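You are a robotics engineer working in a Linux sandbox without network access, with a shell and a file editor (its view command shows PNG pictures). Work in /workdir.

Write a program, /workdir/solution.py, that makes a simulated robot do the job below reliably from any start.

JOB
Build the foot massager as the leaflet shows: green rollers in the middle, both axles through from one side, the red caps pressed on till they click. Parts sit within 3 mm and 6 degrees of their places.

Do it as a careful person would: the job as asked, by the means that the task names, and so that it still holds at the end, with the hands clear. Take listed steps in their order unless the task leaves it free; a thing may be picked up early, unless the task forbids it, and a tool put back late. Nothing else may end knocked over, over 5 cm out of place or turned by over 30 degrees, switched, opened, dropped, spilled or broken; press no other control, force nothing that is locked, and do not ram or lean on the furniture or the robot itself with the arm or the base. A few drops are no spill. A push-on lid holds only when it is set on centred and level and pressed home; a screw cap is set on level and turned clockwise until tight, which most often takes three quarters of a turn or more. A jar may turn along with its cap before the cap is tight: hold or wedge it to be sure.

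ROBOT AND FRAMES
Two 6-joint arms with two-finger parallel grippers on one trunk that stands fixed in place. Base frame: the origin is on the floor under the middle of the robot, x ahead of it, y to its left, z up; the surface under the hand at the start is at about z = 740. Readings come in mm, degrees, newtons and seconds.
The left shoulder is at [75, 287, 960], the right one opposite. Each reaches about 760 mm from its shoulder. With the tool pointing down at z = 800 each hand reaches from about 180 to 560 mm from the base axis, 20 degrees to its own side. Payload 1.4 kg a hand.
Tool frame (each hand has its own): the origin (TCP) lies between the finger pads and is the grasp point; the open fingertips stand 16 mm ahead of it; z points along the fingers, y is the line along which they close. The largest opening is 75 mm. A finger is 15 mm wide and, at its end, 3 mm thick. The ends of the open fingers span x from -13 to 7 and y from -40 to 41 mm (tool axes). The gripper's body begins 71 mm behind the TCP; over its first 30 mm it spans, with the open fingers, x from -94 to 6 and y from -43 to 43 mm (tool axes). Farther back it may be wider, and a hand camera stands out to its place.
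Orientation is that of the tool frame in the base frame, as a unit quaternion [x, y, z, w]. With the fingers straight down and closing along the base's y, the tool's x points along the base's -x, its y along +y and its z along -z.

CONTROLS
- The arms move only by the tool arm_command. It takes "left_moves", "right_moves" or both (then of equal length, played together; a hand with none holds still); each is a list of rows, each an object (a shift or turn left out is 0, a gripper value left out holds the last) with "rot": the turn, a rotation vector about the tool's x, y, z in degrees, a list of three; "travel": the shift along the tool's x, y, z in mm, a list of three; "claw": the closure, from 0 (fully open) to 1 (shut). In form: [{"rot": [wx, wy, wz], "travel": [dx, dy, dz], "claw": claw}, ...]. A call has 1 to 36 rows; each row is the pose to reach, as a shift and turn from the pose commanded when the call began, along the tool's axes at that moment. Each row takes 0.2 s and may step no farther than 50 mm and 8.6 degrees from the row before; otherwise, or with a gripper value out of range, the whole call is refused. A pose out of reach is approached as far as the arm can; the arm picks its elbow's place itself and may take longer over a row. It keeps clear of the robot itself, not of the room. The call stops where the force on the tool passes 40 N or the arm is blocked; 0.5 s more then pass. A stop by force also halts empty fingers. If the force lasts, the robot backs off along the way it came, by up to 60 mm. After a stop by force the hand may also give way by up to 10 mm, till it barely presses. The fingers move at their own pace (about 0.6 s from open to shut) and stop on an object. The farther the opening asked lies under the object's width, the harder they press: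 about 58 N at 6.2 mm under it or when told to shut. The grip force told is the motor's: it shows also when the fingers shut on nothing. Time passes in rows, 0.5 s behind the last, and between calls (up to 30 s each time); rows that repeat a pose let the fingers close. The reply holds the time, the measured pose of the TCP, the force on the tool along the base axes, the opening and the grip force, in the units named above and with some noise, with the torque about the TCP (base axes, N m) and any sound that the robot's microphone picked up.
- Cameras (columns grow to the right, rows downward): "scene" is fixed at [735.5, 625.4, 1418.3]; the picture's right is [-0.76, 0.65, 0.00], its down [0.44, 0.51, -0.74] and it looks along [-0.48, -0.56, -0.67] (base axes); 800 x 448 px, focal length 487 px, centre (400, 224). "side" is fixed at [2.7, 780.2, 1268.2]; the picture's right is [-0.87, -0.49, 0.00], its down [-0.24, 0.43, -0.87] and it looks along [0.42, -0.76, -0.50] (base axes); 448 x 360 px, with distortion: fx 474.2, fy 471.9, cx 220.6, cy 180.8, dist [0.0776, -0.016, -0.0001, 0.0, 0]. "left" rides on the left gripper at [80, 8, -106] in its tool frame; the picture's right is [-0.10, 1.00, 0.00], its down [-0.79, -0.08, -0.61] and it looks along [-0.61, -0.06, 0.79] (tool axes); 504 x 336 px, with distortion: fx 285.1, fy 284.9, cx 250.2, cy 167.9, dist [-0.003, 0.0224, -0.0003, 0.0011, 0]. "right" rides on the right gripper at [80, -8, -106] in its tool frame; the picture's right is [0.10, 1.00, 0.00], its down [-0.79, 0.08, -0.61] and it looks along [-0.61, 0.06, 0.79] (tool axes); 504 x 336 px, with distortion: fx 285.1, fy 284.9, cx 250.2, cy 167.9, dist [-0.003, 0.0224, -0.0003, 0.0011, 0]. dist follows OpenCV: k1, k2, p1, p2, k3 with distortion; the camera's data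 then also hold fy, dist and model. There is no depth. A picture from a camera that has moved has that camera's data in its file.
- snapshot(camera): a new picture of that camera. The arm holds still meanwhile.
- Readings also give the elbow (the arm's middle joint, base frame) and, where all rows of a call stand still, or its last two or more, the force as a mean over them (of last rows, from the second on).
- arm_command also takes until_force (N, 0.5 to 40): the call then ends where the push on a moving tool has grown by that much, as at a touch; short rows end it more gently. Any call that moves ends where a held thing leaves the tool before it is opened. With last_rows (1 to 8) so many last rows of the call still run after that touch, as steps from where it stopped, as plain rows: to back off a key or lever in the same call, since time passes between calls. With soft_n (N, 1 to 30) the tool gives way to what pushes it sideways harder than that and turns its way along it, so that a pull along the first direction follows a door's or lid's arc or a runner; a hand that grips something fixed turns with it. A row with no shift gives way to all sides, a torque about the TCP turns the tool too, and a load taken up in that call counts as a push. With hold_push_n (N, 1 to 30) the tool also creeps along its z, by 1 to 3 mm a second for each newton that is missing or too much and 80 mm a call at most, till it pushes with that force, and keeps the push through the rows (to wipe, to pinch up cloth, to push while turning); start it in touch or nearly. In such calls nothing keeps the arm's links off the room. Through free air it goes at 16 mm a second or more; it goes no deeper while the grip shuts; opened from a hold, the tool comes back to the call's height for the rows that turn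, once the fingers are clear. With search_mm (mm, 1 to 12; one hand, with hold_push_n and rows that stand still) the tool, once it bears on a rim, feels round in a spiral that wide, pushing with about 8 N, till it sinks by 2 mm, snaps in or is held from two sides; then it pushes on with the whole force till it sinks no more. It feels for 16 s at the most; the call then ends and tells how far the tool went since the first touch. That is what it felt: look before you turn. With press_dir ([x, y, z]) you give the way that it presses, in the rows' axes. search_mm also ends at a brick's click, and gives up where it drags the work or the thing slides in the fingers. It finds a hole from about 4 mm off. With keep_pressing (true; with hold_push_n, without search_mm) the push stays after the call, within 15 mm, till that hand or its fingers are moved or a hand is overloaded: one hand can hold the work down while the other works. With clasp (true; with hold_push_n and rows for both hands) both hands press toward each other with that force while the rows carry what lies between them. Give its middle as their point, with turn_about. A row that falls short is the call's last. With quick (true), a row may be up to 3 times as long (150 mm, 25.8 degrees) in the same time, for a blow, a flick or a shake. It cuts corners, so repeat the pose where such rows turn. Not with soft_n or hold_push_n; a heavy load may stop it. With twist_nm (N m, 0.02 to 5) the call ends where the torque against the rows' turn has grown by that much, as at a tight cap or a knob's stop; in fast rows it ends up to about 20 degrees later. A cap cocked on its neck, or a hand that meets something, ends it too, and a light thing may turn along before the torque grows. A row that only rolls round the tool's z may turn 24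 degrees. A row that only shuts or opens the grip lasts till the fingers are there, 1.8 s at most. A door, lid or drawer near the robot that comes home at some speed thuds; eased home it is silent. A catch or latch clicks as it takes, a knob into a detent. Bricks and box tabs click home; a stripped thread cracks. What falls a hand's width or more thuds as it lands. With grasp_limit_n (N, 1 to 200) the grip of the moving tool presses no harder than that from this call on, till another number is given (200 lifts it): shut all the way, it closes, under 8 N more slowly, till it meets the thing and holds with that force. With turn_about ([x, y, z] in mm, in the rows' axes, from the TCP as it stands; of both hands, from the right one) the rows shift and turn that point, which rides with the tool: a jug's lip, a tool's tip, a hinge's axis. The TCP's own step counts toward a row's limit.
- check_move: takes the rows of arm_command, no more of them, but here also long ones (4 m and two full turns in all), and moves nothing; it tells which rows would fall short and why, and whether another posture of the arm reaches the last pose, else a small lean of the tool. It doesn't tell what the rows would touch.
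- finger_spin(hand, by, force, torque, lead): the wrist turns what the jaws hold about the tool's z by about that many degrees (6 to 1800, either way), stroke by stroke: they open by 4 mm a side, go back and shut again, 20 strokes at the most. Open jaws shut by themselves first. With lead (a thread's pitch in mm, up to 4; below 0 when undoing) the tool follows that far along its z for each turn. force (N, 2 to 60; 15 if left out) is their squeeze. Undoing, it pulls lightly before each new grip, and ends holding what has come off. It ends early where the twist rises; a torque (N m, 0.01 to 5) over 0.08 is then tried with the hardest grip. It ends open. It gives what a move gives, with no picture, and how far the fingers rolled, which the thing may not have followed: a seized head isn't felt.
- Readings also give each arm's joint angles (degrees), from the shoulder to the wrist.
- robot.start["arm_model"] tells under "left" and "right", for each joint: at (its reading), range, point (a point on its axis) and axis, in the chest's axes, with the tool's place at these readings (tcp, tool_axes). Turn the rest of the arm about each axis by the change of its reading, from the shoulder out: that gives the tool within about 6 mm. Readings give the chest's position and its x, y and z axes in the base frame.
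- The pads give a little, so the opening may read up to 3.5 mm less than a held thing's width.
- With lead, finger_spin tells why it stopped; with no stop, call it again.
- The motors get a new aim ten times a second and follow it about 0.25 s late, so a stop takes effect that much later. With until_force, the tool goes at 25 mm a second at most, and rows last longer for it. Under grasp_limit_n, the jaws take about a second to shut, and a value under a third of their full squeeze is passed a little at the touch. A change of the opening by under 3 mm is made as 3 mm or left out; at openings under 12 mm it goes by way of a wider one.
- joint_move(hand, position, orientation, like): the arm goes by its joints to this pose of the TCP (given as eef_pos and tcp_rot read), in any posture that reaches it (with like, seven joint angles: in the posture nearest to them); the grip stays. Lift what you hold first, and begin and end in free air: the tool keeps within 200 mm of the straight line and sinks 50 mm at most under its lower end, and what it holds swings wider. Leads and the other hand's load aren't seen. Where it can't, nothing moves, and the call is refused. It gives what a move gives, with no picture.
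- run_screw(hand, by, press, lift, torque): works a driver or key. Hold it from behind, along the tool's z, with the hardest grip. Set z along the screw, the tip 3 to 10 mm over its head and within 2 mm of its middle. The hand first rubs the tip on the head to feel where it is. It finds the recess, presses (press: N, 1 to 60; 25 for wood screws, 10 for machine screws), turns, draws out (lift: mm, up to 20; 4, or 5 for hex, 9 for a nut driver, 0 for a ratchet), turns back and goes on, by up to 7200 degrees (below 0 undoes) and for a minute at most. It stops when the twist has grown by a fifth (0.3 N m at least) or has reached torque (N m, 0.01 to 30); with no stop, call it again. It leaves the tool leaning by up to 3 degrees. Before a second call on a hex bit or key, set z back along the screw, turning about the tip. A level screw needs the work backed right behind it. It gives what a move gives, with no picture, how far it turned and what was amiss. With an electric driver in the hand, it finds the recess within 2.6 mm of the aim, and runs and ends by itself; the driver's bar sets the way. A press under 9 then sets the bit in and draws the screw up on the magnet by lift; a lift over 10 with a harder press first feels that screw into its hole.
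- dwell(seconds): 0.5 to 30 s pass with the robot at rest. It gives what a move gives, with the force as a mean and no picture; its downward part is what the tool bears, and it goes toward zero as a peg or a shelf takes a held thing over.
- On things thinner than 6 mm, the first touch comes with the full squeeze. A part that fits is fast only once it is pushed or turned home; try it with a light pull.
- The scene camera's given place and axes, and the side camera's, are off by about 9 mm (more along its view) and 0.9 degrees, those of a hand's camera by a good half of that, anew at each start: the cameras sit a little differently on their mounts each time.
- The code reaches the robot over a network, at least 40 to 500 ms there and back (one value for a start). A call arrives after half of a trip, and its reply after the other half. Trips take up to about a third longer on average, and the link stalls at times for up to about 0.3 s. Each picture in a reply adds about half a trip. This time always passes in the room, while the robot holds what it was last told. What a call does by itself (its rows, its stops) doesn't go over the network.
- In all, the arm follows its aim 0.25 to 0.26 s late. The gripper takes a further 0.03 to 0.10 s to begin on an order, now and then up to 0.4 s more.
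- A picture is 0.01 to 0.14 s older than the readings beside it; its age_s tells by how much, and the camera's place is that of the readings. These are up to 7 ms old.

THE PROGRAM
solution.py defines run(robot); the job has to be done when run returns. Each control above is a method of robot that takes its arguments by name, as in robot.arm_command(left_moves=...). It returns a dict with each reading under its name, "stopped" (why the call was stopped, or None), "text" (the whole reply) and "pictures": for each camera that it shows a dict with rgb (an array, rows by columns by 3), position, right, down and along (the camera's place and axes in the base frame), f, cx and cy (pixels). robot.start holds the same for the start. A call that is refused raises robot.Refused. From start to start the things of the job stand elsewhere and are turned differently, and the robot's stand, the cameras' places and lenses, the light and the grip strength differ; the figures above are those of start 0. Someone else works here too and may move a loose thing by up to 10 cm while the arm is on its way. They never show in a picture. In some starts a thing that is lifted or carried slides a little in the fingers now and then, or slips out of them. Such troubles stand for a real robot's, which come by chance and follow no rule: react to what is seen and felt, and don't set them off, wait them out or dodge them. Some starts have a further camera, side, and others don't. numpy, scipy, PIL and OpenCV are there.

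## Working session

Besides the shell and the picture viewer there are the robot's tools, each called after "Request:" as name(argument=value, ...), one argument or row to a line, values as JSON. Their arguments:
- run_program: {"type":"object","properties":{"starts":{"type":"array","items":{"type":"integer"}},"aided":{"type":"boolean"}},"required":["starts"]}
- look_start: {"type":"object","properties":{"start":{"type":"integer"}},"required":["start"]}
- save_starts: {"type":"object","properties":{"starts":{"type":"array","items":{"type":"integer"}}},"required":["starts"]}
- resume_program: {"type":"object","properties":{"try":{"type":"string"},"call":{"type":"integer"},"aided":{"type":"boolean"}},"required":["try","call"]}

Start 0 reads:
t: 0.0
left_eef_pos: [258.7, 84.8, 1009.8]
left_tcp_rot: [0.002, 1.0, -0.006, -0.001]
left_force: [-0.4, 0.9, 0.2]
left_wrist_torque: [-0.05, 0.01, 0.02]
left_finger_gap: 75.0
left_finger_force: 0.0
left_joint angles: [41.3, 11.5, 0.0, 85.1, 83.0, 89.4, 41.1]
left_elbow: [115.0, 252.1, 1219.0]
right_eef_pos: [300.3, -144.7, 969.7]
right_tcp_rot: [-0.001, 1.0, 0.005, 0.001]
right_force: [-0.1, 0.0, 0.3]
right_wrist_torque: [-0.02, 0.01, 0.02]
right_finger_gap: 75.0
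right_finger_force: 0.1
right_joint angles: [28.5, 10.9, 0.0, 94.9, 73.8, 89.6, 28.3]
right_elbow: [122.0, -267.0, 1218.9]
chest position: [0.0, -0.1, 959.8]
chest axes: [[1.0, -0.0004, 0.0], [0.0004, 1.0, 0.0], [0.0, 0.0, 1.0]]
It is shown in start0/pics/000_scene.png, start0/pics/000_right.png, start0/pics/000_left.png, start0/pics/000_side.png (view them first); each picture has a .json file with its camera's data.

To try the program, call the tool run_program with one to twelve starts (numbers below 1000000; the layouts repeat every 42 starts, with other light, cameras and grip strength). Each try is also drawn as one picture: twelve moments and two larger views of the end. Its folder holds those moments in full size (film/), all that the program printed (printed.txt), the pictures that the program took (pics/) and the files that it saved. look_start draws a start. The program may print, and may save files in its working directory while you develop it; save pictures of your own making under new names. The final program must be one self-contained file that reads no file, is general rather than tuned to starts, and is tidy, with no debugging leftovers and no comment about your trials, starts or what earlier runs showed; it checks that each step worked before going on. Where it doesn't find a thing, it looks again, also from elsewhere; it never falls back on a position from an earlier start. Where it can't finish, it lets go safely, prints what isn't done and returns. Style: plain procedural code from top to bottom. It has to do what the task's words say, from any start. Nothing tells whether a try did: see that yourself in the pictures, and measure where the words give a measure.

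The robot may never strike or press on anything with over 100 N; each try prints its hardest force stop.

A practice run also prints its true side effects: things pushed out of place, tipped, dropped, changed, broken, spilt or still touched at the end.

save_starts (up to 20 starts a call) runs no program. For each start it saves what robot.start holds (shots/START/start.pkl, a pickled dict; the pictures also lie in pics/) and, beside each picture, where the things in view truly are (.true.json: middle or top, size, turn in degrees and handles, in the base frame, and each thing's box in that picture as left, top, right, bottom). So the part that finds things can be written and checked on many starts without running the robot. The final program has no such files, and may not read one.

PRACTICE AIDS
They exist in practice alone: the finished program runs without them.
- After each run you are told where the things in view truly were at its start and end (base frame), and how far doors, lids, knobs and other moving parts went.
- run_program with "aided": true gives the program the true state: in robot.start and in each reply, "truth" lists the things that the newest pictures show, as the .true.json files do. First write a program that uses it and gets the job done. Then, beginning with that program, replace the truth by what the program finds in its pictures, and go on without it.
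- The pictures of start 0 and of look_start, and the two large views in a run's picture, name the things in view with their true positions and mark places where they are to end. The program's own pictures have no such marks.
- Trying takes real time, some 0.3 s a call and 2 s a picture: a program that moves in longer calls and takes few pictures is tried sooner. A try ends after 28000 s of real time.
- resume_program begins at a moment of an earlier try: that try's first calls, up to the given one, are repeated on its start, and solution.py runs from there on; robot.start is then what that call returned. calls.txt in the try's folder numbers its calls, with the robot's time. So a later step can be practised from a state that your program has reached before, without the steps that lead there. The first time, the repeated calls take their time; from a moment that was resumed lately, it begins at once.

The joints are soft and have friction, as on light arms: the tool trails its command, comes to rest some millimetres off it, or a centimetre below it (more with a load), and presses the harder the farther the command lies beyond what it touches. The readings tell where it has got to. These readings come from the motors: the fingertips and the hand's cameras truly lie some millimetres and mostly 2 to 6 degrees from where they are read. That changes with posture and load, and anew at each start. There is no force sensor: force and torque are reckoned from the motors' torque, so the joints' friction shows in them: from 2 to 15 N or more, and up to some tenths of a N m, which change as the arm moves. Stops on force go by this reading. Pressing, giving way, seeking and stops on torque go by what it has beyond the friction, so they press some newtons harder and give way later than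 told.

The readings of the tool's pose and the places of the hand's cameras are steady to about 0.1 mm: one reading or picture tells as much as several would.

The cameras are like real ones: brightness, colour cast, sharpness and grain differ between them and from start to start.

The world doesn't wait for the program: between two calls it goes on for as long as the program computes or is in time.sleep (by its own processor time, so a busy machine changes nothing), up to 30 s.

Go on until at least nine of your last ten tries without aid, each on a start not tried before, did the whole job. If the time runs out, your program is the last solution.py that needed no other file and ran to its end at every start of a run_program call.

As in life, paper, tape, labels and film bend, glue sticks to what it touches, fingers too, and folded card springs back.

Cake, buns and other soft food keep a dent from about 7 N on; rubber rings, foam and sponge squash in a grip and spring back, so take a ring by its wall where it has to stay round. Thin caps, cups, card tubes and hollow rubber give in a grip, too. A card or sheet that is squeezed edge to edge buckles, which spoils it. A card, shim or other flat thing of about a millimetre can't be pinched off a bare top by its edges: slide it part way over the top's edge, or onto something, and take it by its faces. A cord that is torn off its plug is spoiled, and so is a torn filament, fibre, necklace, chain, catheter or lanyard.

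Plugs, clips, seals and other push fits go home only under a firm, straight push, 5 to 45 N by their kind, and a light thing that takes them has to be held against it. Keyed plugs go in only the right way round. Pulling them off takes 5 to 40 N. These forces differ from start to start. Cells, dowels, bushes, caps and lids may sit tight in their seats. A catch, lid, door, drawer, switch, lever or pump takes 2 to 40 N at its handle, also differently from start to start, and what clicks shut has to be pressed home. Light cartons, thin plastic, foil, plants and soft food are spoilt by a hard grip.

```bash
cd /workdir; ls -laR . | head -60; nproc; free -g; python3 -c "import numpy, scipy, cv2, PIL; print(numpy.__version__, scipy.__version__, cv2.__version__, PIL.__version__)"; python3 --version
```

```text
.:
total 16
drwxr-xr-x  4 agent agent 4096 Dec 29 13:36 .
drwxr-xr-x 22 root  root  4096 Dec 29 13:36 ..
drwxr-xr-x  2 agent agent 4096 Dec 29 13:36 pics
drwxr-xr-x  3 agent agent 4096 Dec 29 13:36 start0

./pics:
total 8
drwxr-xr-x 2 agent agent 4096 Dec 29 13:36 .
drwxr-xr-x 4 agent agent 4096 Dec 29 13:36 ..

./start0:
total 12
drwxr-xr-x 3 agent agent 4096 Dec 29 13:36 .
drwxr-xr-x 4 agent agent 4096 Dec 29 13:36 ..
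drwxr-xr-x 2 agent agent 4096 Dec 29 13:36 pics

./start0/pics:
total 1192
drwxr-xr-x 2 agent agent   4096 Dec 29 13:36 .
drwxr-xr-x 3 agent agent   4096 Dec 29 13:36 ..
-rw-r--r-- 1 agent agent    274 Jan  1  1970 000_left.json
-rw-r--r-- 1 agent agent 197471 Jan  1  1970 000_left.png
-rw-r--r-- 1 agent agent    274 Jan  1  1970 000_right.json
-rw-r--r-- 1 agent agent 252694 Jan  1  1970 000_right.png
-rw-r--r-- 1 agent agent    194 Jan  1  1970 000_scene.json
-rw-r--r-- 1 agent agent 515195 Jan  1  1970 000_scene.png
-rw-r--r-- 1 agent agent    269 Jan  1  1970 000_side.json
-rw-r--r-- 1 agent agent 223348 Jan  1  1970 000_side.png
2
               total        used        free      shared  buff/cache   available
Mem:               3           0           3           0           0           3
Swap:              0           0           0
2.3.5 1.16.1 4.12.0 12.3.0
Python 3.13.15
```

View /workdir/start0/pics/000_scene.png

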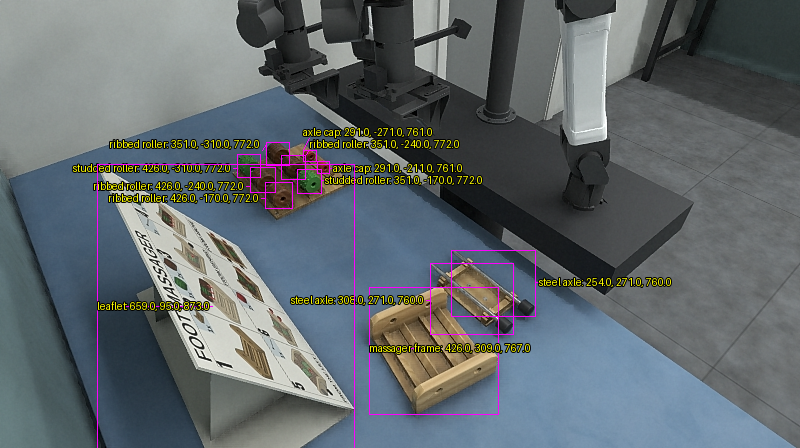

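View /workdir/start0/pics/000_right.png

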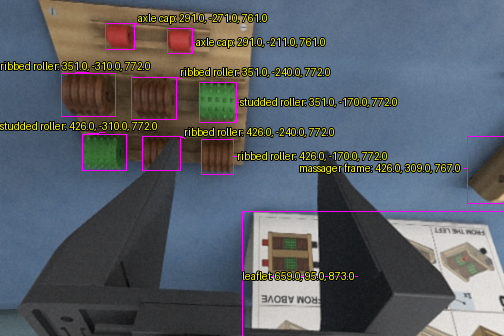

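View /workdir/start0/pics/000_left.png

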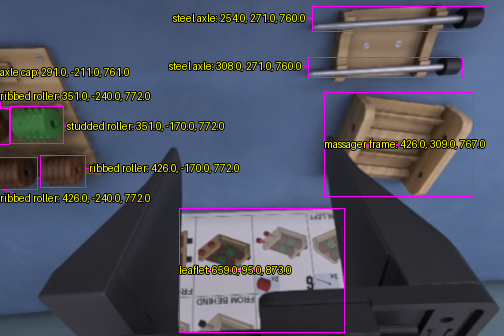

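View /workdir/start0/pics/000_side.png

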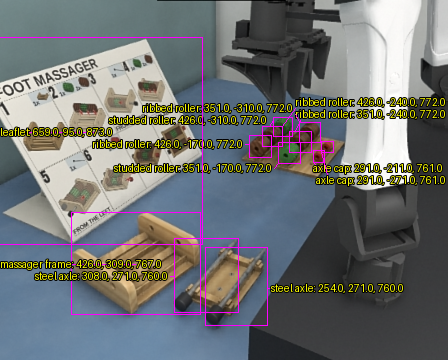

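Request:
save_starts(
  starts=[0,1,2,3,4,5,6,7,8,9,10,11,12,13,14,15,16,17,18,19],
)

```text
shots/0: start.pkl, pics/000_scene.true.json, pics/000_right.true.json, pics/000_left.true.json, pics/000_side.true.json
shots/1: start.pkl, pics/000_scene.true.json, pics/000_right.true.json, pics/000_left.true.json, pics/000_side.true.json
shots/2: start.pkl, pics/000_scene.true.json, pics/000_right.true.json, pics/000_left.true.json, pics/000_side.true.json
shots/3: start.pkl, pics/000_scene.true.json, pics/000_right.true.json, pics/000_left.true.json, pics/000_side.true.json
shots/4: start.pkl, pics/000_scene.true.json, pics/000_right.true.json, pics/000_left.true.json, pics/000_side.true.json
shots/5: start.pkl, pics/000_scene.true.json, pics/000_right.true.json, pics/000_left.true.json, pics/000_side.true.json
shots/6: start.pkl, pics/000_scene.true.json, pics/000_right.true.json, pics/000_left.true.json, pics/000_side.true.json
shots/7: start.pkl, pics/000_scene.true.json, pics/000_right.true.json, pics/000_left.true.json, pics/000_side.true.json
shots/8: start.pkl, pics/000_scene.true.json, pics/000_right.true.json, pics/000_left.true.json, pics/000_side.true.json
shots/9: start.pkl, pics/000_scene.true.json, pics/000_right.true.json, pics/000_left.true.json, pics/000_side.true.json
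shots/10: start.pkl, pics/000_scene.true.json, pics/000_right.true.json, pics/000_left.true.json, pics/000_side.true.json
shots/11: start.pkl, pics/000_scene.true.json, pics/000_right.true.json, pics/000_left.true.json, pics/000_side.true.json
shots/12: start.pkl, pics/000_scene.true.json, pics/000_right.true.json, pics/000_left.true.json, pics/000_side.true.json
shots/13: start.pkl, pics/000_scene.true.json, pics/000_right.true.json, pics/000_left.true.json, pics/000_side.true.json
shots/14: start.pkl, pics/000_scene.true.json, pics/000_right.true.json, pics/000_left.true.json, pics/000_side.true.json
shots/15: start.pkl, pics/000_scene.true.json, pics/000_right.true.json, pics/000_left.true.json, pics/000_side.true.json
shots/16: start.pkl, pics/000_scene.true.json, pics/000_right.true.json, pics/000_left.true.json, pics/000_side.true.json
shots/17: start.pkl, pics/000_scene.true.json, pics/000_right.true.json, pics/000_left.true.json, pics/000_side.true.json
shots/18: start.pkl, pics/000_scene.true.json, pics/000_right.true.json, pics/000_left.true.json, pics/000_side.true.json
shots/19: start.pkl, pics/000_scene.true.json, pics/000_right.true.json, pics/000_left.true.json, pics/000_side.true.json
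```

```bash
cd /workdir; cat start0/pics/*.json; echo; ls shots/0 shots/0/pics
```

```text
{"position": [179.4, 93.8, 1115.4], "right": [0.1009, 0.9948, -0.014], "down": [0.7868, -0.0711, 0.6131], "along": [0.6089, -0.0729, -0.7899], "f": 285.1, "cx": 250.2, "cy": 167.9, "fy": 284.9, "dist": [-0.003, 0.0224, -0.0003, 0.0011, 0], "model": "radial", "age_s": 0.016}{"position": [221.6, -154.6, 1076.4], "right": [-0.0996, 0.9951, 0.0076], "down": [0.785, 0.0739, 0.6151], "along": [0.6115, 0.0673, -0.7884], "f": 285.1, "cx": 250.2, "cy": 167.9, "fy": 284.9, "dist": [-0.003, 0.0224, -0.0003, 0.0011, 0], "model": "radial", "age_s": 0.046}{"position": [735.5, 625.4, 1418.3], "right": [-0.7573, 0.6531, 0.0], "down": [0.439, 0.509, -0.7404], "along": [-0.4836, -0.5607, -0.6721], "f": 487.1, "cx": 400.0, "cy": 224.0, "age_s": 0.088}{"position": [2.7, 780.2, 1268.2], "right": [-0.8733, -0.4872, 0.0], "down": [-0.2427, 0.435, -0.8671], "along": [0.4225, -0.7573, -0.4981], "f": 474.2, "cx": 220.6, "cy": 180.8, "fy": 471.9, "dist": [0.0776, -0.016, -0.0001, 0.0, 0], "model": "radial", "age_s": 0.073}
shots/0:
pics
start.pkl

shots/0/pics:
000_left.json
000_left.png
000_left.true.json
000_right.json
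000_right.png
000_right.true.json
000_scene.json
000_scene.png
000_scene.true.json
000_side.json
000_side.png
000_side.true.json
```

```bash
cd /workdir; cat shots/0/pics/000_scene.true.json; echo; python3 -c "
import pickle
d=pickle.load(open('shots/0/start.pkl','rb'))
for k,v in d.items():
    if k=='pictures':
        for c,p in v.items(): print(c,{a:(b if a!='rgb' else b.shape) for a,b in p.items()})
    else: print(k,repr(v))
"
```

```text
{"time_s": 0.0, "things": [{"name": "massager frame", "centre": [426.0, 309.0, 767.0], "size": [152.0, 140.0, 54.0], "yaw": 79.0, "tilt": 0, "foot_top_z": [740.0, 794.0], "box": [369, 287, 498, 414]}, {"name": "ribbed roller", "centre": [426.0, -170.0, 772.0], "size": [44.0, 44.0, 39.0], "yaw": 65.0, "tilt": 90, "foot_top_z": [750.0, 794.0], "box": [265, 182, 292, 208]}, {"name": "studded roller", "centre": [426.0, -310.0, 772.0], "size": [44.0, 44.0, 39.0], "yaw": -96.0, "tilt": 90, "foot_top_z": [750.0, 794.0], "box": [237, 154, 260, 177]}, {"name": "ribbed roller", "centre": [351.0, -240.0, 772.0], "size": [44.0, 44.0, 39.0], "yaw": -145.0, "tilt": 90, "foot_top_z": [750.0, 794.0], "box": [281, 155, 305, 179]}, {"name": "ribbed roller", "centre": [351.0, -310.0, 772.0], "size": [44.0, 44.0, 39.0], "yaw": -158.0, "tilt": 90, "foot_top_z": [750.0, 794.0], "box": [266, 142, 289, 165]}, {"name": "studded roller", "centre": [351.0, -170.0, 772.0], "size": [44.0, 44.0, 39.0], "yaw": -12.0, "tilt": 90, "foot_top_z": [750.0, 794.0], "box": [297, 169, 321, 193]}, {"name": "ribbed roller", "centre": [426.0, -240.0, 772.0], "size": [44.0, 44.0, 39.0], "yaw": -96.0, "tilt": 90, "foot_top_z": [750.0, 794.0], "box": [250, 167, 275, 192]}, {"name": "steel axle", "centre": [254.0, 271.0, 760.0], "size": [22.0, 22.0, 188.0], "yaw": 0.0, "tilt":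 90, "foot_top_z": [747.0, 773.0], "box": [451, 250, 535, 316]}, {"name": "steel axle", "centre": [308.0, 271.0, 760.0], "size": [22.0, 22.0, 188.0], "yaw": 0.0, "tilt": 90, "foot_top_z": [747.0, 773.0], "box": [430, 263, 513, 334]}, {"name": "axle cap", "centre": [291.0, -211.0, 761.0], "size": [22.0, 22.0, 21.0], "yaw": 90.0, "tilt": 90, "foot_top_z": [750.0, 772.0], "box": [317, 161, 329, 173]}, {"name": "axle cap", "centre": [291.0, -271.0, 761.0], "size": [22.0, 22.0, 21.0], "yaw": 90.0, "tilt": 90, "foot_top_z": [750.0, 772.0], "box": [303, 150, 316, 161]}, {"name": "leaflet", "centre": [659.0, 95.0, 873.0], "size": [420.0, 193.0, 265.0], "yaw": -93.0, "tilt": 0, "foot_top_z": [740.0, 1005.0], "box": [97, 164, 354, 448]}]}
stopped None
text 't: 0.0\nleft_eef_pos: [258.7, 84.8, 1009.8]\nleft_tcp_rot: [0.002, 1.0, -0.006, -0.001]\nleft_force: [-0.4, 0.9, 0.2]\nleft_wrist_torque: [-0.05, 0.01, 0.02]\nleft_finger_gap: 75.0\nleft_finger_force: 0.0\nleft_joint angles: [41.3, 11.5, 0.0, 85.1, 83.0, 89.4, 41.1]\nleft_elbow: [115.0, 252.1, 1219.0]\nright_eef_pos: [300.3, -144.7, 969.7]\nright_tcp_rot: [-0.001, 1.0, 0.005, 0.001]\nright_force: [-0.1, 0.0, 0.3]\nright_wrist_torque: [-0.02, 0.01, 0.02]\nright_finger_gap: 75.0\nright_finger_force: 0.1\nright_joint angles: [28.5, 10.9, 0.0, 94.9, 73.8, 89.6, 28.3]\nright_elbow: [122.0, -267.0, 1218.9]\nchest position: [0.0, -0.1, 959.8]\nchest axes: [[1.0, -0.0004, 0.0], [0.0004, 1.0, 0.0], [0.0, 0.0, 1.0]]'
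t 0.0
left_eef_pos [258.7, 84.8, 1009.8]
left_tcp_rot [0.002, 1.0, -0.006, -0.001]
left_force [-0.4, 0.9, 0.2]
left_wrist_torque [-0.05, 0.01, 0.02]
left_finger_gap 75.0
left_finger_force 0.0
left_joint angles [41.3, 11.5, 0.0, 85.1, 83.0, 89.4, 41.1]
left_elbow [115.0, 252.1, 1219.0]
right_eef_pos [300.3, -144.7, 969.7]
right_tcp_rot [-0.001, 1.0, 0.005, 0.001]
right_force [-0.1, 0.0, 0.3]
right_wrist_torque [-0.02, 0.01, 0.02]
right_finger_gap 75.0
right_finger_force 0.1
right_joint angles [28.5, 10.9, 0.0, 94.9, 73.8, 89.6, 28.3]
right_elbow [122.0, -267.0, 1218.9]
chest position [0.0, -0.1, 959.8]
chest axes [[1.0, -0.0004, 0.0], [0.0004, 1.0, 0.0], [0.0, 0.0, 1.0]]
scene {'position': array([ 735.5,  625.4, 1418.3]), 'right': array([-0.7573,  0.6531,  0.    ]), 'down': array([ 0.439 ,  0.509 , -0.7404]), 'along': array([-0.4836, -0.5607, -0.6721]), 'f': 487.1, 'cx': 400.0, 'cy': 224.0, 'age_s': 0.088, 'rgb': (448, 800, 3)}
right {'position': array([ 221.6, -154.6, 1076.4]), 'right': array([-0.0996,  0.9951,  0.0076]), 'down': array([0.785 , 0.0739, 0.6151]), 'along': array([ 0.6115,  0.0673, -0.7884]), 'f': 285.1, 'cx': 250.2, 'cy': 167.9, 'fy': 284.9, 'dist': array([-0.003 ,  0.0224, -0.0003,  0.0011,  0.    ]), 'model': 'radial', 'age_s': 0.046, 'rgb': (336, 504, 3)}
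left {'position': array([ 179.4,   93.8, 1115.4]), 'right': array([ 0.1009,  0.9948, -0.014 ]), 'down': array([ 0.7868, -0.0711,  0.6131]), 'along': array([ 0.6089, -0.0729, -0.7899]), 'f': 285.1, 'cx': 250.2, 'cy': 167.9, 'fy': 284.9, 'dist': array([-0.003 ,  0.0224, -0.0003,  0.0011,  0.    ]), 'model': 'radial', 'age_s': 0.016, 'rgb': (336, 504, 3)}
side {'position': array([   2.7,  780.2, 1268.2]), 'right': array([-0.8733, -0.4872,  0.    ]), 'down': array([-0.2427,  0.435 , -0.8671]), 'along': array([ 0.4225, -0.7573, -0.4981]), 'f': 474.2, 'cx': 220.6, 'cy': 180.8, 'fy': 471.9, 'dist': array([ 0.0776, -0.016 , -0.0001,  0.    ,  0.    ]), 'model': 'radial', 'age_s': 0.073, 'rgb': (360, 448, 3)}
arm_model {'left': {'at': [41.31, 11.5, 0.0, 85.11, 82.99, 89.43, 41.1], 'range': [[-148.0, 173.0], [-88.0, 118.0], [0.0, 0.0], [2.0, 175.0], [-88.0, 88.0], [2.0, 178.0], [-118.0, 118.0]], 'point': [[60.0, 300.0, -40.9], [75.0, 286.8, 0.0], [75.0, 286.8, 0.0], [114.5, 252.0, 258.7], [302.5, 86.8, 290.1], [332.6, 60.4, 216.4], [302.9, 86.1, 180.8]], 'axis': [[0.0, 0.0, -1.0], [0.6601, 0.7512, 0.0], [0.0, 0.0, 0.0], [0.6601, 0.7512, 0.0], [0.6601, 0.7512, 0.0], [0.7512, -0.6601, 0.007], [0.0013, 0.0121, 0.9999]], 'slides': [False, False, False, False, False, False, False], 'tcp': [258.7, 84.7, 49.9], 'tool_axes': [[-1.0, 0.0037, 0.0013], [0.0037, 0.9999, -0.0121], [-0.0013, -0.0121, -0.9999]]}, 'right': {'at': [28.45, 10.95, 0.0, 94.87, 73.8, 89.57, 28.35], 'range': [[-148.0, 173.0], [-88.0, 118.0], [0.0, 0.0], [2.0, 175.0], [-88.0, 88.0], [2.0, 178.0], [-118.0, 118.0]], 'point': [[60.0, -300.0, -40.9], [77.6, -290.4, 0.0], [77.6, -290.4, 0.0], [121.7, -266.6, 259.2], [343.3, -146.5, 250.1], [378.5, -127.4, 176.4], [343.8, -145.9, 140.8]], 'axis': [[0.0, 0.0, 1.0], [-0.4764, 0.8792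, 0.0], [0.0, 0.0, 0.0], [-0.4764, 0.8792, 0.0], [-0.4764, 0.8792, 0.0], [-0.8792, -0.4764, -0.0067], [0.0023, 0.0098, -1.0]], 'slides': [False, False, False, False, False, False, False], 'tcp': [300.1, -144.7, 9.7], 'tool_axes': [[-1.0, -0.0018, -0.0023], [-0.0018, 1.0, 0.0098], [0.0023, 0.0098, -1.0]]}}
```

```bash
cd /workdir; mkdir -p v; python3 -c "
from PIL import Image
import numpy as np
W=Image.new('RGB',(800*3,448*4))
for i in range(12):
    W.paste(Image.open(f'shots/{i}/pics/000_scene.png'),((i%3)*800,(i//3)*448))
W.resize((1800,1344)).save('v/a.png')
"
```

```text
(no output)
```

View /workdir/v/a.png

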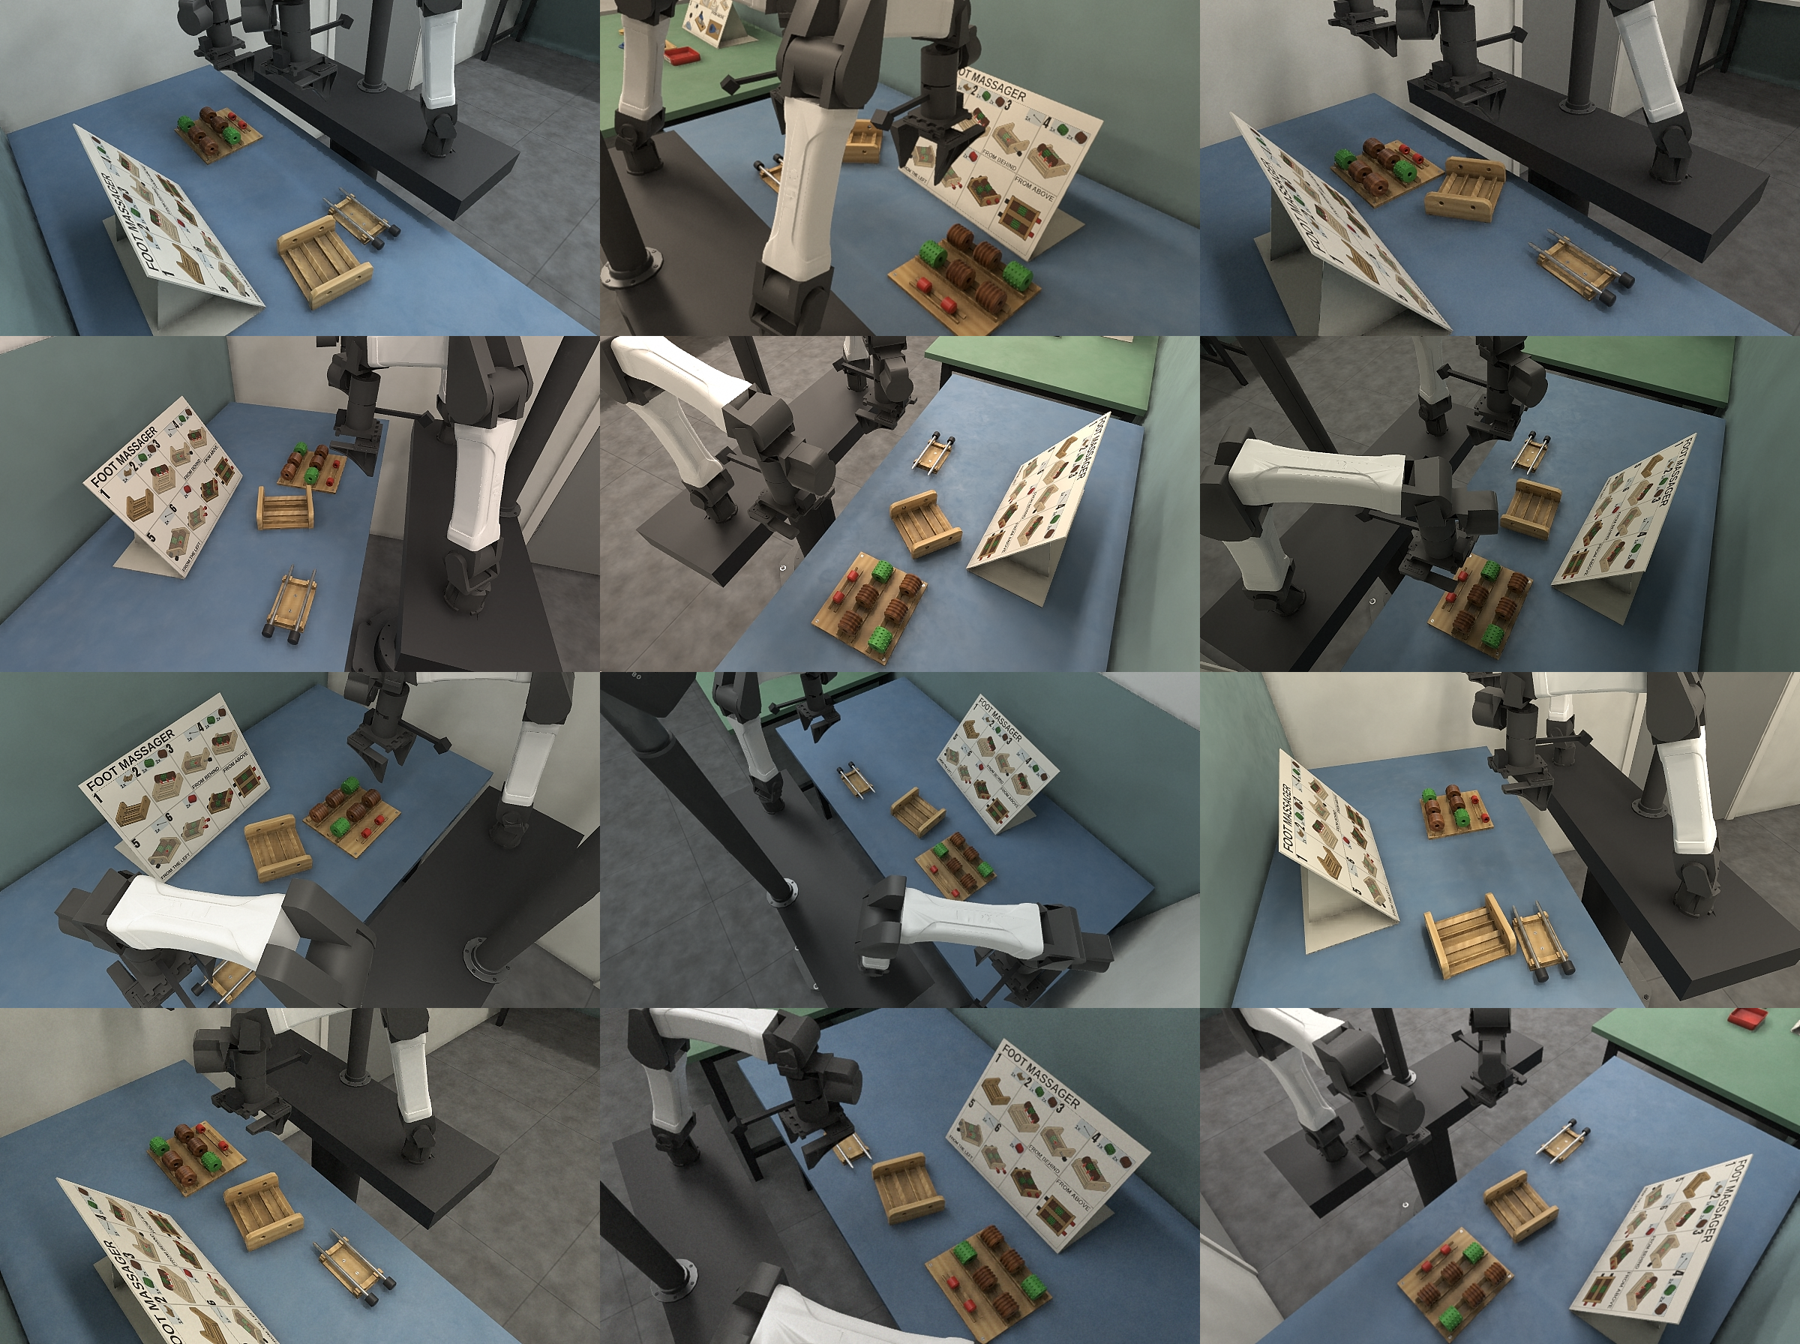

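Request:
save_starts(
  starts=[20,21,22,23,24,25,26,27,28,29,30,31,32,33,34,35,36,37,38,39],
)

```text
shots/20: start.pkl, pics/000_scene.true.json, pics/000_right.true.json, pics/000_left.true.json, pics/000_side.true.json
shots/21: start.pkl, pics/000_scene.true.json, pics/000_right.true.json, pics/000_left.true.json, pics/000_side.true.json
shots/22: start.pkl, pics/000_scene.true.json, pics/000_right.true.json, pics/000_left.true.json, pics/000_side.true.json
shots/23: start.pkl, pics/000_scene.true.json, pics/000_right.true.json, pics/000_left.true.json, pics/000_side.true.json
shots/24: start.pkl, pics/000_scene.true.json, pics/000_right.true.json, pics/000_left.true.json, pics/000_side.true.json
shots/25: start.pkl, pics/000_scene.true.json, pics/000_right.true.json, pics/000_left.true.json, pics/000_side.true.json
shots/26: start.pkl, pics/000_scene.true.json, pics/000_right.true.json, pics/000_left.true.json, pics/000_side.true.json
shots/27: start.pkl, pics/000_scene.true.json, pics/000_right.true.json, pics/000_left.true.json, pics/000_side.true.json
shots/28: start.pkl, pics/000_scene.true.json, pics/000_right.true.json, pics/000_left.true.json, pics/000_side.true.json
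shots/29: start.pkl, pics/000_scene.true.json, pics/000_right.true.json, pics/000_left.true.json, pics/000_side.true.json
shots/30: start.pkl, pics/000_scene.true.json, pics/000_right.true.json, pics/000_left.true.json, pics/000_side.true.json
shots/31: start.pkl, pics/000_scene.true.json, pics/000_right.true.json, pics/000_left.true.json, pics/000_side.true.json
shots/32: start.pkl, pics/000_scene.true.json, pics/000_right.true.json, pics/000_left.true.json, pics/000_side.true.json
shots/33: start.pkl, pics/000_scene.true.json, pics/000_right.true.json, pics/000_left.true.json, pics/000_side.true.json
shots/34: start.pkl, pics/000_scene.true.json, pics/000_right.true.json, pics/000_left.true.json, pics/000_side.true.json
shots/35: start.pkl, pics/000_scene.true.json, pics/000_right.true.json, pics/000_left.true.json, pics/000_side.true.json
shots/36: start.pkl, pics/000_scene.true.json, pics/000_right.true.json, pics/000_left.true.json, pics/000_side.true.json
shots/37: start.pkl, pics/000_scene.true.json, pics/000_right.true.json, pics/000_left.true.json, pics/000_side.true.json
shots/38: start.pkl, pics/000_scene.true.json, pics/000_right.true.json, pics/000_left.true.json, pics/000_side.true.json
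shots/39: start.pkl, pics/000_scene.true.json, pics/000_right.true.json, pics/000_left.true.json, pics/000_side.true.json
```

Request:
save_starts(
  starts=[40,41,42,43,44],
)

```text
shots/40: start.pkl, pics/000_scene.true.json, pics/000_right.true.json, pics/000_left.true.json, pics/000_side.true.json
shots/41: start.pkl, pics/000_scene.true.json, pics/000_right.true.json, pics/000_left.true.json, pics/000_side.true.json
shots/42: start.pkl, pics/000_scene.true.json, pics/000_right.true.json, pics/000_left.true.json, pics/000_side.true.json
shots/43: start.pkl, pics/000_scene.true.json, pics/000_right.true.json, pics/000_left.true.json, pics/000_side.true.json
shots/44: start.pkl, pics/000_scene.true.json, pics/000_right.true.json, pics/000_left.true.json, pics/000_side.true.json
```

```bash
cd /workdir; cat > tab.py <<'E'
import json,glob,pickle
for s in range(45):
    T={}
    for f in glob.glob(f'shots/{s}/pics/*.true.json'):
        for t in json.load(open(f))['things']:
            T[(t['name'],tuple(t['centre']))]=t
    d=pickle.load(open(f'shots/{s}/start.pkl','rb'))
    g=lambda n:sorted([tuple(int(x) for x in t['centre'][:2]) for (k,c),t in T.items() if k==n])
    fr=[t for (k,c),t in T.items() if k=='massager frame']
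    lf=[t for (k,c),t in T.items() if k=='leaflet']
    print(s,'F',[(t['centre'],t['yaw']) for t in fr],'ax',g('steel axle'),'cap',g('axle cap'),'G',g('studded roller'),'L',[(t['centre'][:2],t['yaw']) for t in lf],'side' in d['pictures'], set(t['name'] for t in T.values())-{'massager frame','leaflet','steel axle','axle cap','studded roller','ribbed roller'} or '')
E
python3 tab.py
```

```text
0 F [([426.0, 309.0, 767.0], 79.0)] ax [(254, 271), (308, 271)] cap [(291, -271), (291, -211)] G [(351, -170), (426, -310)] L [([659.0, 95.0], -93.0)] True 
1 F [([559.0, 242.0, 767.0], 47.0)] ax [(304, 221), (358, 221)] cap [(341, -321), (341, -261)] G [(401, -220), (476, -360)] L [([657.0, -132.0], -94.0)] True 
2 F [([285.0, -29.0, 767.0], 35.0)] ax [(253, 271), (307, 271)] cap [(291, -271), (291, -211)] G [(351, -170), (426, -310)] L [([598.0, 3.0], -95.0)] True 
3 F [([488.0, 35.0, 767.0], 18.0)] ax [(354, 321), (408, 321)] cap [(391, -221), (391, -120)] G [(451, -120), (526, -260)] L [] True 
4 F [([476.0, -39.0, 767.0], 142.0)] ax [(353, 221), (407, 221)] cap [(391, -321), (391, -261)] G [(451, -220), (526, -360)] L [] True 
5 F [([421.0, 209.0, 767.0], -85.0)] ax [(304, 421), (358, 421)] cap [(341, -121), (341, -61)] G [(401, -20), (476, -160)] L [([668.0, 219.0], -96.0)] True 
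6 F [([483.0, 37.0, 767.0], -29.0)] ax [(304, 321), (358, 321)] cap [(341, -221), (341, -161)] G [(401, -120), (476, -260)] L [] True 
7 F [([487.0, 57.0, 767.0], -81.0)] ax [(354, 321), (408, 321)] cap [(391, -161), (396, -265)] G [(451, -120), (526, -260)] L [] True 
8 F [([468.0, 174.0, 767.0], 7.0)] ax [(304, 221), (358, 221)] cap [(333, -219), (341, -321)] G [(401, -220), (476, -360)] L [] True 
9 F [([391.0, 137.0, 767.0], 77.0)] ax [(304, 371), (358, 371)] cap [(341, -111), (351, -213)] G [(401, -70), (476, -210)] L [([651.0, 202.0], -88.0)] True 
10 F [([487.0, -1.0, 767.0], -104.0)] ax [(404, 221), (458, 221)] cap [(441, -321), (441, -261)] G [(501, -220), (576, -360)] L [] True 
11 F [([490.0, -38.0, 767.0], 168.0)] ax [(404, 221), (458, 221)] cap [(441, -321), (441, -261)] G [(501, -220), (576, -360)] L [] True 
12 F [([500.0, 104.0, 767.0], 27.0)] ax [(404, 321), (458, 321)] cap [(441, -221), (441, -161)] G [(501, -120), (576, -260)] L [] True 
13 F [([522.0, 98.0, 767.0], 90.0)] ax [(404, 321), (458, 321)] cap [(441, -221), (441, -161)] G [(501, -120), (576, -260)] L [] True 
14 F [([480.0, 1.0, 767.0], 72.0)] ax [(404, 221), (458, 221)] cap [(438, -363), (441, -261)] G [(501, -220), (576, -360)] L [] True 
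15 F [([355.0, 111.0, 767.0], -147.0)] ax [(304, 321), (358, 321)] cap [(334, -113), (341, -221)] G [(401, -120), (476, -260)] L [([707.0, 198.0], -78.0)] True 
16 F [([516.0, 52.0, 767.0], -157.0)] ax [(404, 271), (458, 271)] cap [(441, -271), (441, -211)] G [(501, -170), (576, -310)] L [] True 
17 F [([483.0, 278.0, 767.0], -22.0)] ax [(304, 421), (358, 421)] cap [(341, -121), (341, -61)] G [(401, -20), (476, -160)] L [([760.0, 180.0], -82.0)] True 
18 F [([447.0, 35.0, 767.0], 31.0)] ax [(304, 271), (358, 271)] cap [(341, -271), (341, -211)] G [(401, -170), (476, -310)] L [] True 
19 F [([428.0, -11.0, 767.0], 125.0)] ax [(304, 221), (358, 221)] cap [(341, -321), (341, -261)] G [(401, -220), (476, -360)] L [] True 
20 F [([490.0, 105.0, 767.0], -136.0)] ax [(454, 321), (508, 321)] cap [(491, -221), (491, -161)] G [(551, -120), (626, -260)] L [] True 
21 F [([428.0, 59.0, 767.0], -17.0)] ax [(304, 271), (358, 271)] cap [(331, -165), (341, -211)] G [(401, -170), (476, -310)] L [] True 
22 F [([479.0, 127.0, 767.0], -12.0)] ax [(404, 421), (458, 421)] cap [(441, -121), (441, -61)] G [(501, -20), (576, -160)] L [] True 
23 F [([528.0, -15.0, 767.0], 88.0)] ax [(404, 271), (458, 271)] cap [(441, -271), (441, -211)] G [(501, -170), (576, -310)] L [] True 
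24 F [([463.0, 63.0, 767.0], 85.0)] ax [(254, 371), (308, 371)] cap [(291, -171), (291, -111)] G [(351, -70), (426, -210)] L [([684.0, 199.0], -94.0)] True 
25 F [([427.0, 30.0, 767.0], 95.0)] ax [(303, 221), (357, 221)] cap [(341, -321), (341, -261)] G [(401, -220), (476, -360)] L [] True 
26 F [([358.0, 176.0, 767.0], 168.0)] ax [(254, 371), (308, 371)] cap [(291, -171), (291, -111)] G [(351, -70), (426, -210)] L [([662.0, 70.0], -100.0)] True 
27 F [([364.0, 99.0, 767.0], -8.0)] ax [(254, 321), (308, 321)] cap [(291, -221), (291, -161)] G [(351, -120), (426, -260)] L [([639.0, 205.0], -100.0)] True 
28 F [([485.0, 46.0, 767.0], -100.0)] ax [(304, 271), (358, 271)] cap [(332, -312), (341, -211)] G [(401, -170), (476, -310)] L [] True 
29 F [([462.0, 154.0, 767.0], 54.0)] ax [(353, 371), (407, 371)] cap [(385, -211), (391, -111)] G [(451, -70), (526, -210)] L [] True 
30 F [([601.0, 170.0, 767.0], 41.0)] ax [(404, 221), (458, 221)] cap [(441, -321), (441, -261)] G [(501, -220), (576, -360)] L [] True 
31 F [([549.0, 67.0, 767.0], -12.0)] ax [(354, 371), (408, 371)] cap [(391, -171), (391, -111)] G [(451, -70), (526, -210)] L [] True 
32 F [([373.0, 86.0, 767.0], 167.0)] ax [(304, 371), (358, 371)] cap [(341, -111), (349, -63)] G [(401, -70), (476, -210)] L [([644.0, 201.0], -88.0)] True 
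33 F [([376.0, 42.0, 767.0], 157.0)] ax [(354, 271), (408, 271)] cap [(391, -271), (391, -211)] G [(451, -170), (526, -310)] L [] True 
34 F [([324.0, -5.0, 767.0], 20.0)] ax [(253, 221), (307, 221)] cap [(291, -321), (291, -261)] G [(351, -220), (426, -360)] L [] True 
35 F [([507.0, 43.0, 767.0], -140.0)] ax [(404, 271), (458, 271)] cap [(441, -271), (441, -211)] G [(501, -170), (576, -310)] L [] True 
36 F [([508.0, 194.0, 767.0], -165.0)] ax [(304, 321), (358, 321)] cap [(341, -221), (341, -161)] G [(401, -120), (476, -260)] L [] True 
37 F [([524.0, 300.0, 767.0], -82.0)] ax [(304, 371), (358, 371)] cap [(341, -171), (341, -111)] G [(401, -70), (476, -210)] L [([744.0, 168.0], -96.0)] True 
38 F [([537.0, 250.0, 767.0], -5.0)] ax [(353, 371), (407, 371)] cap [(391, -171), (391, -111)] G [(451, -70), (526, -210)] L [([755.0, 251.0], -94.0)] True 
39 F [([310.0, -7.0, 767.0], 162.0)] ax [(304, 271), (358, 271)] cap [(341, -271), (341, -211)] G [(401, -170), (476, -310)] L [] True 
40 F [([468.0, 292.0, 767.0], 87.0)] ax [(303, 371), (357, 371)] cap [(341, -171), (341, -111)] G [(401, -70), (476, -210)] L [([688.0, 242.0], -98.0)] True 
41 F [([557.0, -14.0, 767.0], -112.0)] ax [(404, 271), (458, 271)] cap [(441, -271), (441, -211)] G [(501, -170), (576, -310)] L [] True 
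42 F [([426.0, 309.0, 767.0], 79.0)] ax [(254, 271), (308, 271)] cap [(291, -271), (291, -211)] G [(351, -170), (426, -310)] L [([659.0, 95.0], -93.0)] True 
43 F [([559.0, 242.0, 767.0], 47.0)] ax [(304, 221), (358, 221)] cap [(341, -321), (341, -261)] G [(401, -220), (476, -360)] L [([657.0, -132.0], -94.0)] True 
44 F [([285.0, -29.0, 767.0], 35.0)] ax [(254, 271), (308, 271)] cap [(291, -271), (291, -211)] G [(351, -170), (426, -310)] L [([598.0, 3.0], -95.0)] True 
```

```bash
cd /workdir; python3 -c "
from PIL import Image
import numpy as np
W=Image.new('RGB',(1800,1400))
W.paste(Image.open('shots/6/pics/000_scene.png').crop((90,20,390,300)).resize((900,840),Image.LANCZOS),(0,0))
W.paste(Image.open('shots/10/pics/000_scene.png').crop((460,30,780,330)).resize((896,840),Image.LANCZOS),(900,0))
W.paste(Image.open('shots/0/pics/000_scene.png').crop((350,230,560,430)).resize((588,560),Image.LANCZOS),(0,840))
W.paste(Image.open('shots/4/pics/000_scene.png').crop((270,200,490,448)).resize((497,560),Image.LANCZOS),(600,840))
W.paste(Image.open('shots/0/pics/000_side.png').crop((60,200,280,340)).resize((700,445),Image.LANCZOS),(1100,840))
W.save('v/a.png')
"
```

```text
(no output)
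```

View /workdir/v/a.png

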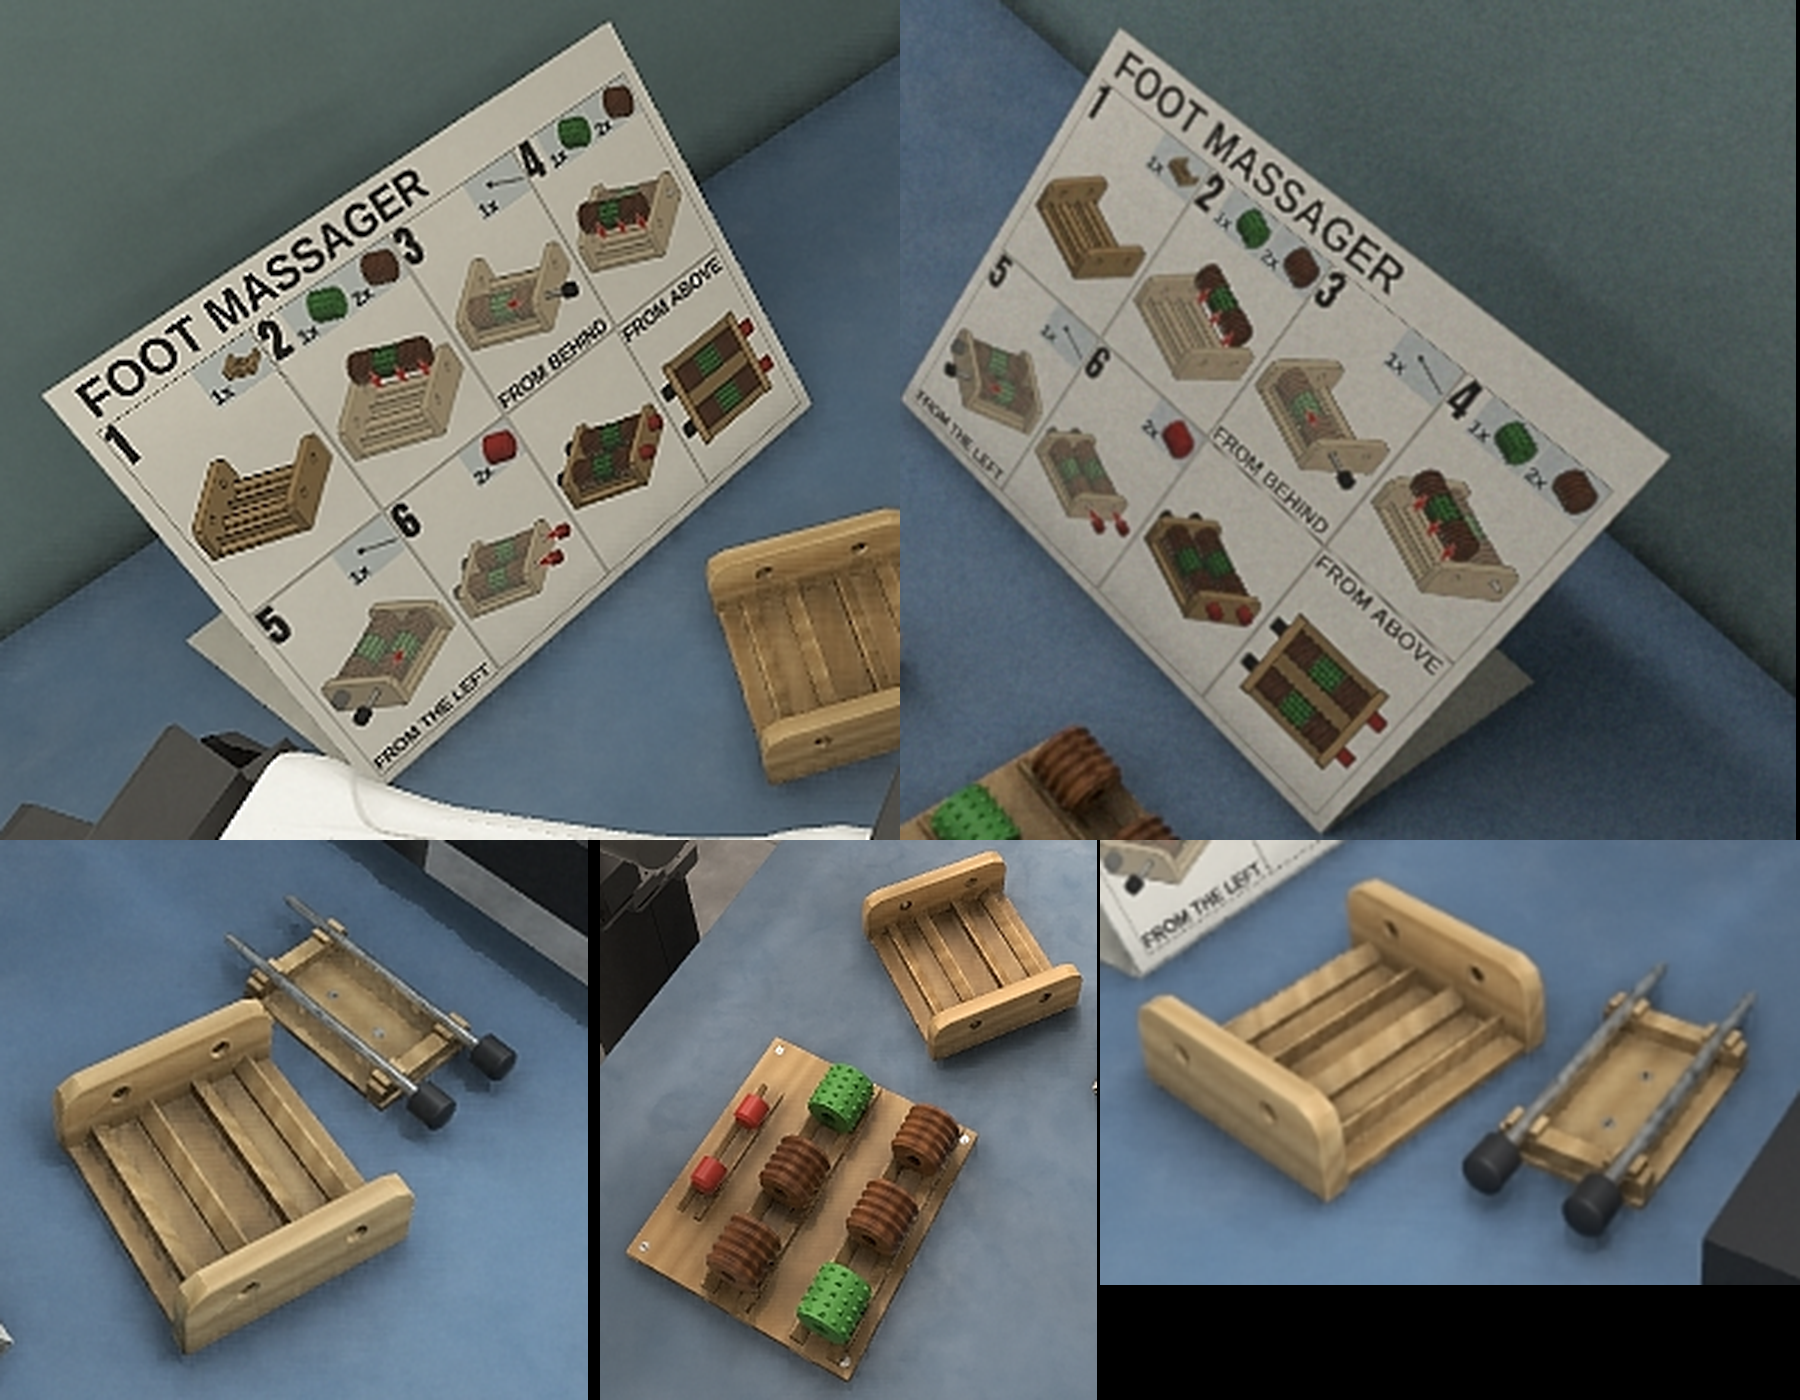

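Request:
look_start(
  start=3,
)

```text
t: 0.0
left_eef_pos: [266.2, 58.3, 970.2]
left_tcp_rot: [0.002, 1.0, -0.006, -0.001]
left_force: [0.2, 0.5, 0.7]
left_wrist_torque: [-0.01, 0.0, 0.02]
left_finger_gap: 75.0
left_finger_force: 0.0
left_joint angles: [43.8, 16.3, 0.0, 88.2, 75.2, 89.4, 43.6]
left_elbow: [128.1, 235.0, 1212.9]
right_eef_pos: [325.4, -223.6, 996.3]
right_tcp_rot: [0.001, 1.0, 0.004, 0.003]
right_force: [0.4, -0.5, -1.2]
right_wrist_torque: [0.0, 0.02, 0.01]
right_finger_gap: 75.0
right_finger_force: 0.1
right_joint angles: [13.7, 9.8, 0.0, 90.1, 79.6, 89.6, 13.7]
right_elbow: [123.0, -284.9, 1219.8]
chest position: [-0.0, -0.0, 959.9]
chest axes: [[1.0, -0.0004, 0.0], [0.0004, 1.0, 0.0], [0.0, 0.0, 1.0]]
pictures: runs/004_start3/pics/000_scene.png, runs/004_start3/pics/000_right.png, runs/004_start3/pics/000_left.png, runs/004_start3/pics/000_side.png
```

```bash
cd /workdir; ls runs runs/*; python3 -c "
from PIL import Image
W=Image.new('RGB',(1600,1570))
W.paste(Image.open('runs/004_start3/pics/000_scene.png').resize((1600,896),Image.LANCZOS),(0,0))
W.paste(Image.open('shots/3/pics/000_right.png').resize((800,533),Image.LANCZOS),(0,896))
W.paste(Image.open('shots/3/pics/000_left.png').resize((800,533),Image.LANCZOS),(800,896))
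W.save('v/a.png')
"; cat shots/3/pics/000_right.true.json
```

```text
runs:
004_start3

runs/004_start3:
pics
{"time_s": 0.0, "things": [{"name": "massager frame", "centre": [488.0, 35.0, 767.0], "size": [152.0, 140.0, 54.0], "yaw": 18.0, "tilt": 0, "foot_top_z": [740.0, 794.0], "box": [359, 126, 484, 235]}, {"name": "ribbed roller", "centre": [526.0, -120.0, 772.0], "size": [44.0, 44.0, 39.0], "yaw": 65.0, "tilt": 90, "foot_top_z": [750.0, 794.0], "box": [289, 180, 315, 211]}, {"name": "studded roller", "centre": [526.0, -260.0, 772.0], "size": [44.0, 44.0, 39.0], "yaw": -96.0, "tilt": 90, "foot_top_z": [750.0, 794.0], "box": [197, 170, 227, 200]}, {"name": "ribbed roller", "centre": [451.0, -190.0, 772.0], "size": [44.0, 44.0, 39.0], "yaw": -145.0, "tilt": 90, "foot_top_z": [750.0, 794.0], "box": [250, 131, 284, 166]}, {"name": "ribbed roller", "centre": [451.0, -260.0, 772.0], "size": [44.0, 44.0, 39.0], "yaw": -158.0, "tilt": 90, "foot_top_z": [750.0, 794.0], "box": [198, 126, 231, 161]}, {"name": "studded roller", "centre": [451.0, -120.0, 772.0], "size": [44.0, 44.0, 39.0], "yaw": -12.0, "tilt": 90, "foot_top_z": [750.0, 794.0], "box": [299, 138, 336, 171]}, {"name": "ribbed roller", "centre": [526.0, -190.0, 772.0], "size": [44.0, 44.0, 39.0], "yaw": -96.0, "tilt": 90, "foot_top_z": [750.0, 794.0], "box": [244, 175, 273, 206]}, {"name": "steel axle", "centre": [354.0, 321.0, 760.0], "size": [22.0, 22.0, 188.0], "yaw": 0.0, "tilt": 90, "foot_top_z": [747.0, 773.0]}, {"name": "steel axle", "centre": [408.0, 321.0, 760.0], "size": [22.0, 22.0, 188.0], "yaw": 0.0, "tilt": 90, "foot_top_z": [747.0, 773.0]}, {"name": "axle cap", "centre": [391.0, -120.0, 760.0], "size": [22.0, 22.0, 21.0], "yaw": -52.0, "tilt": 85, "foot_top_z": [747.0, 773.0], "box": [318, 102, 340, 121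]}, {"name": "axle cap", "centre": [391.0, -221.0, 761.0], "size": [22.0, 22.0, 21.0], "yaw": 90.0, "tilt": 90, "foot_top_z": [750.0, 772.0], "box": [241, 92, 259, 112]}]}
```

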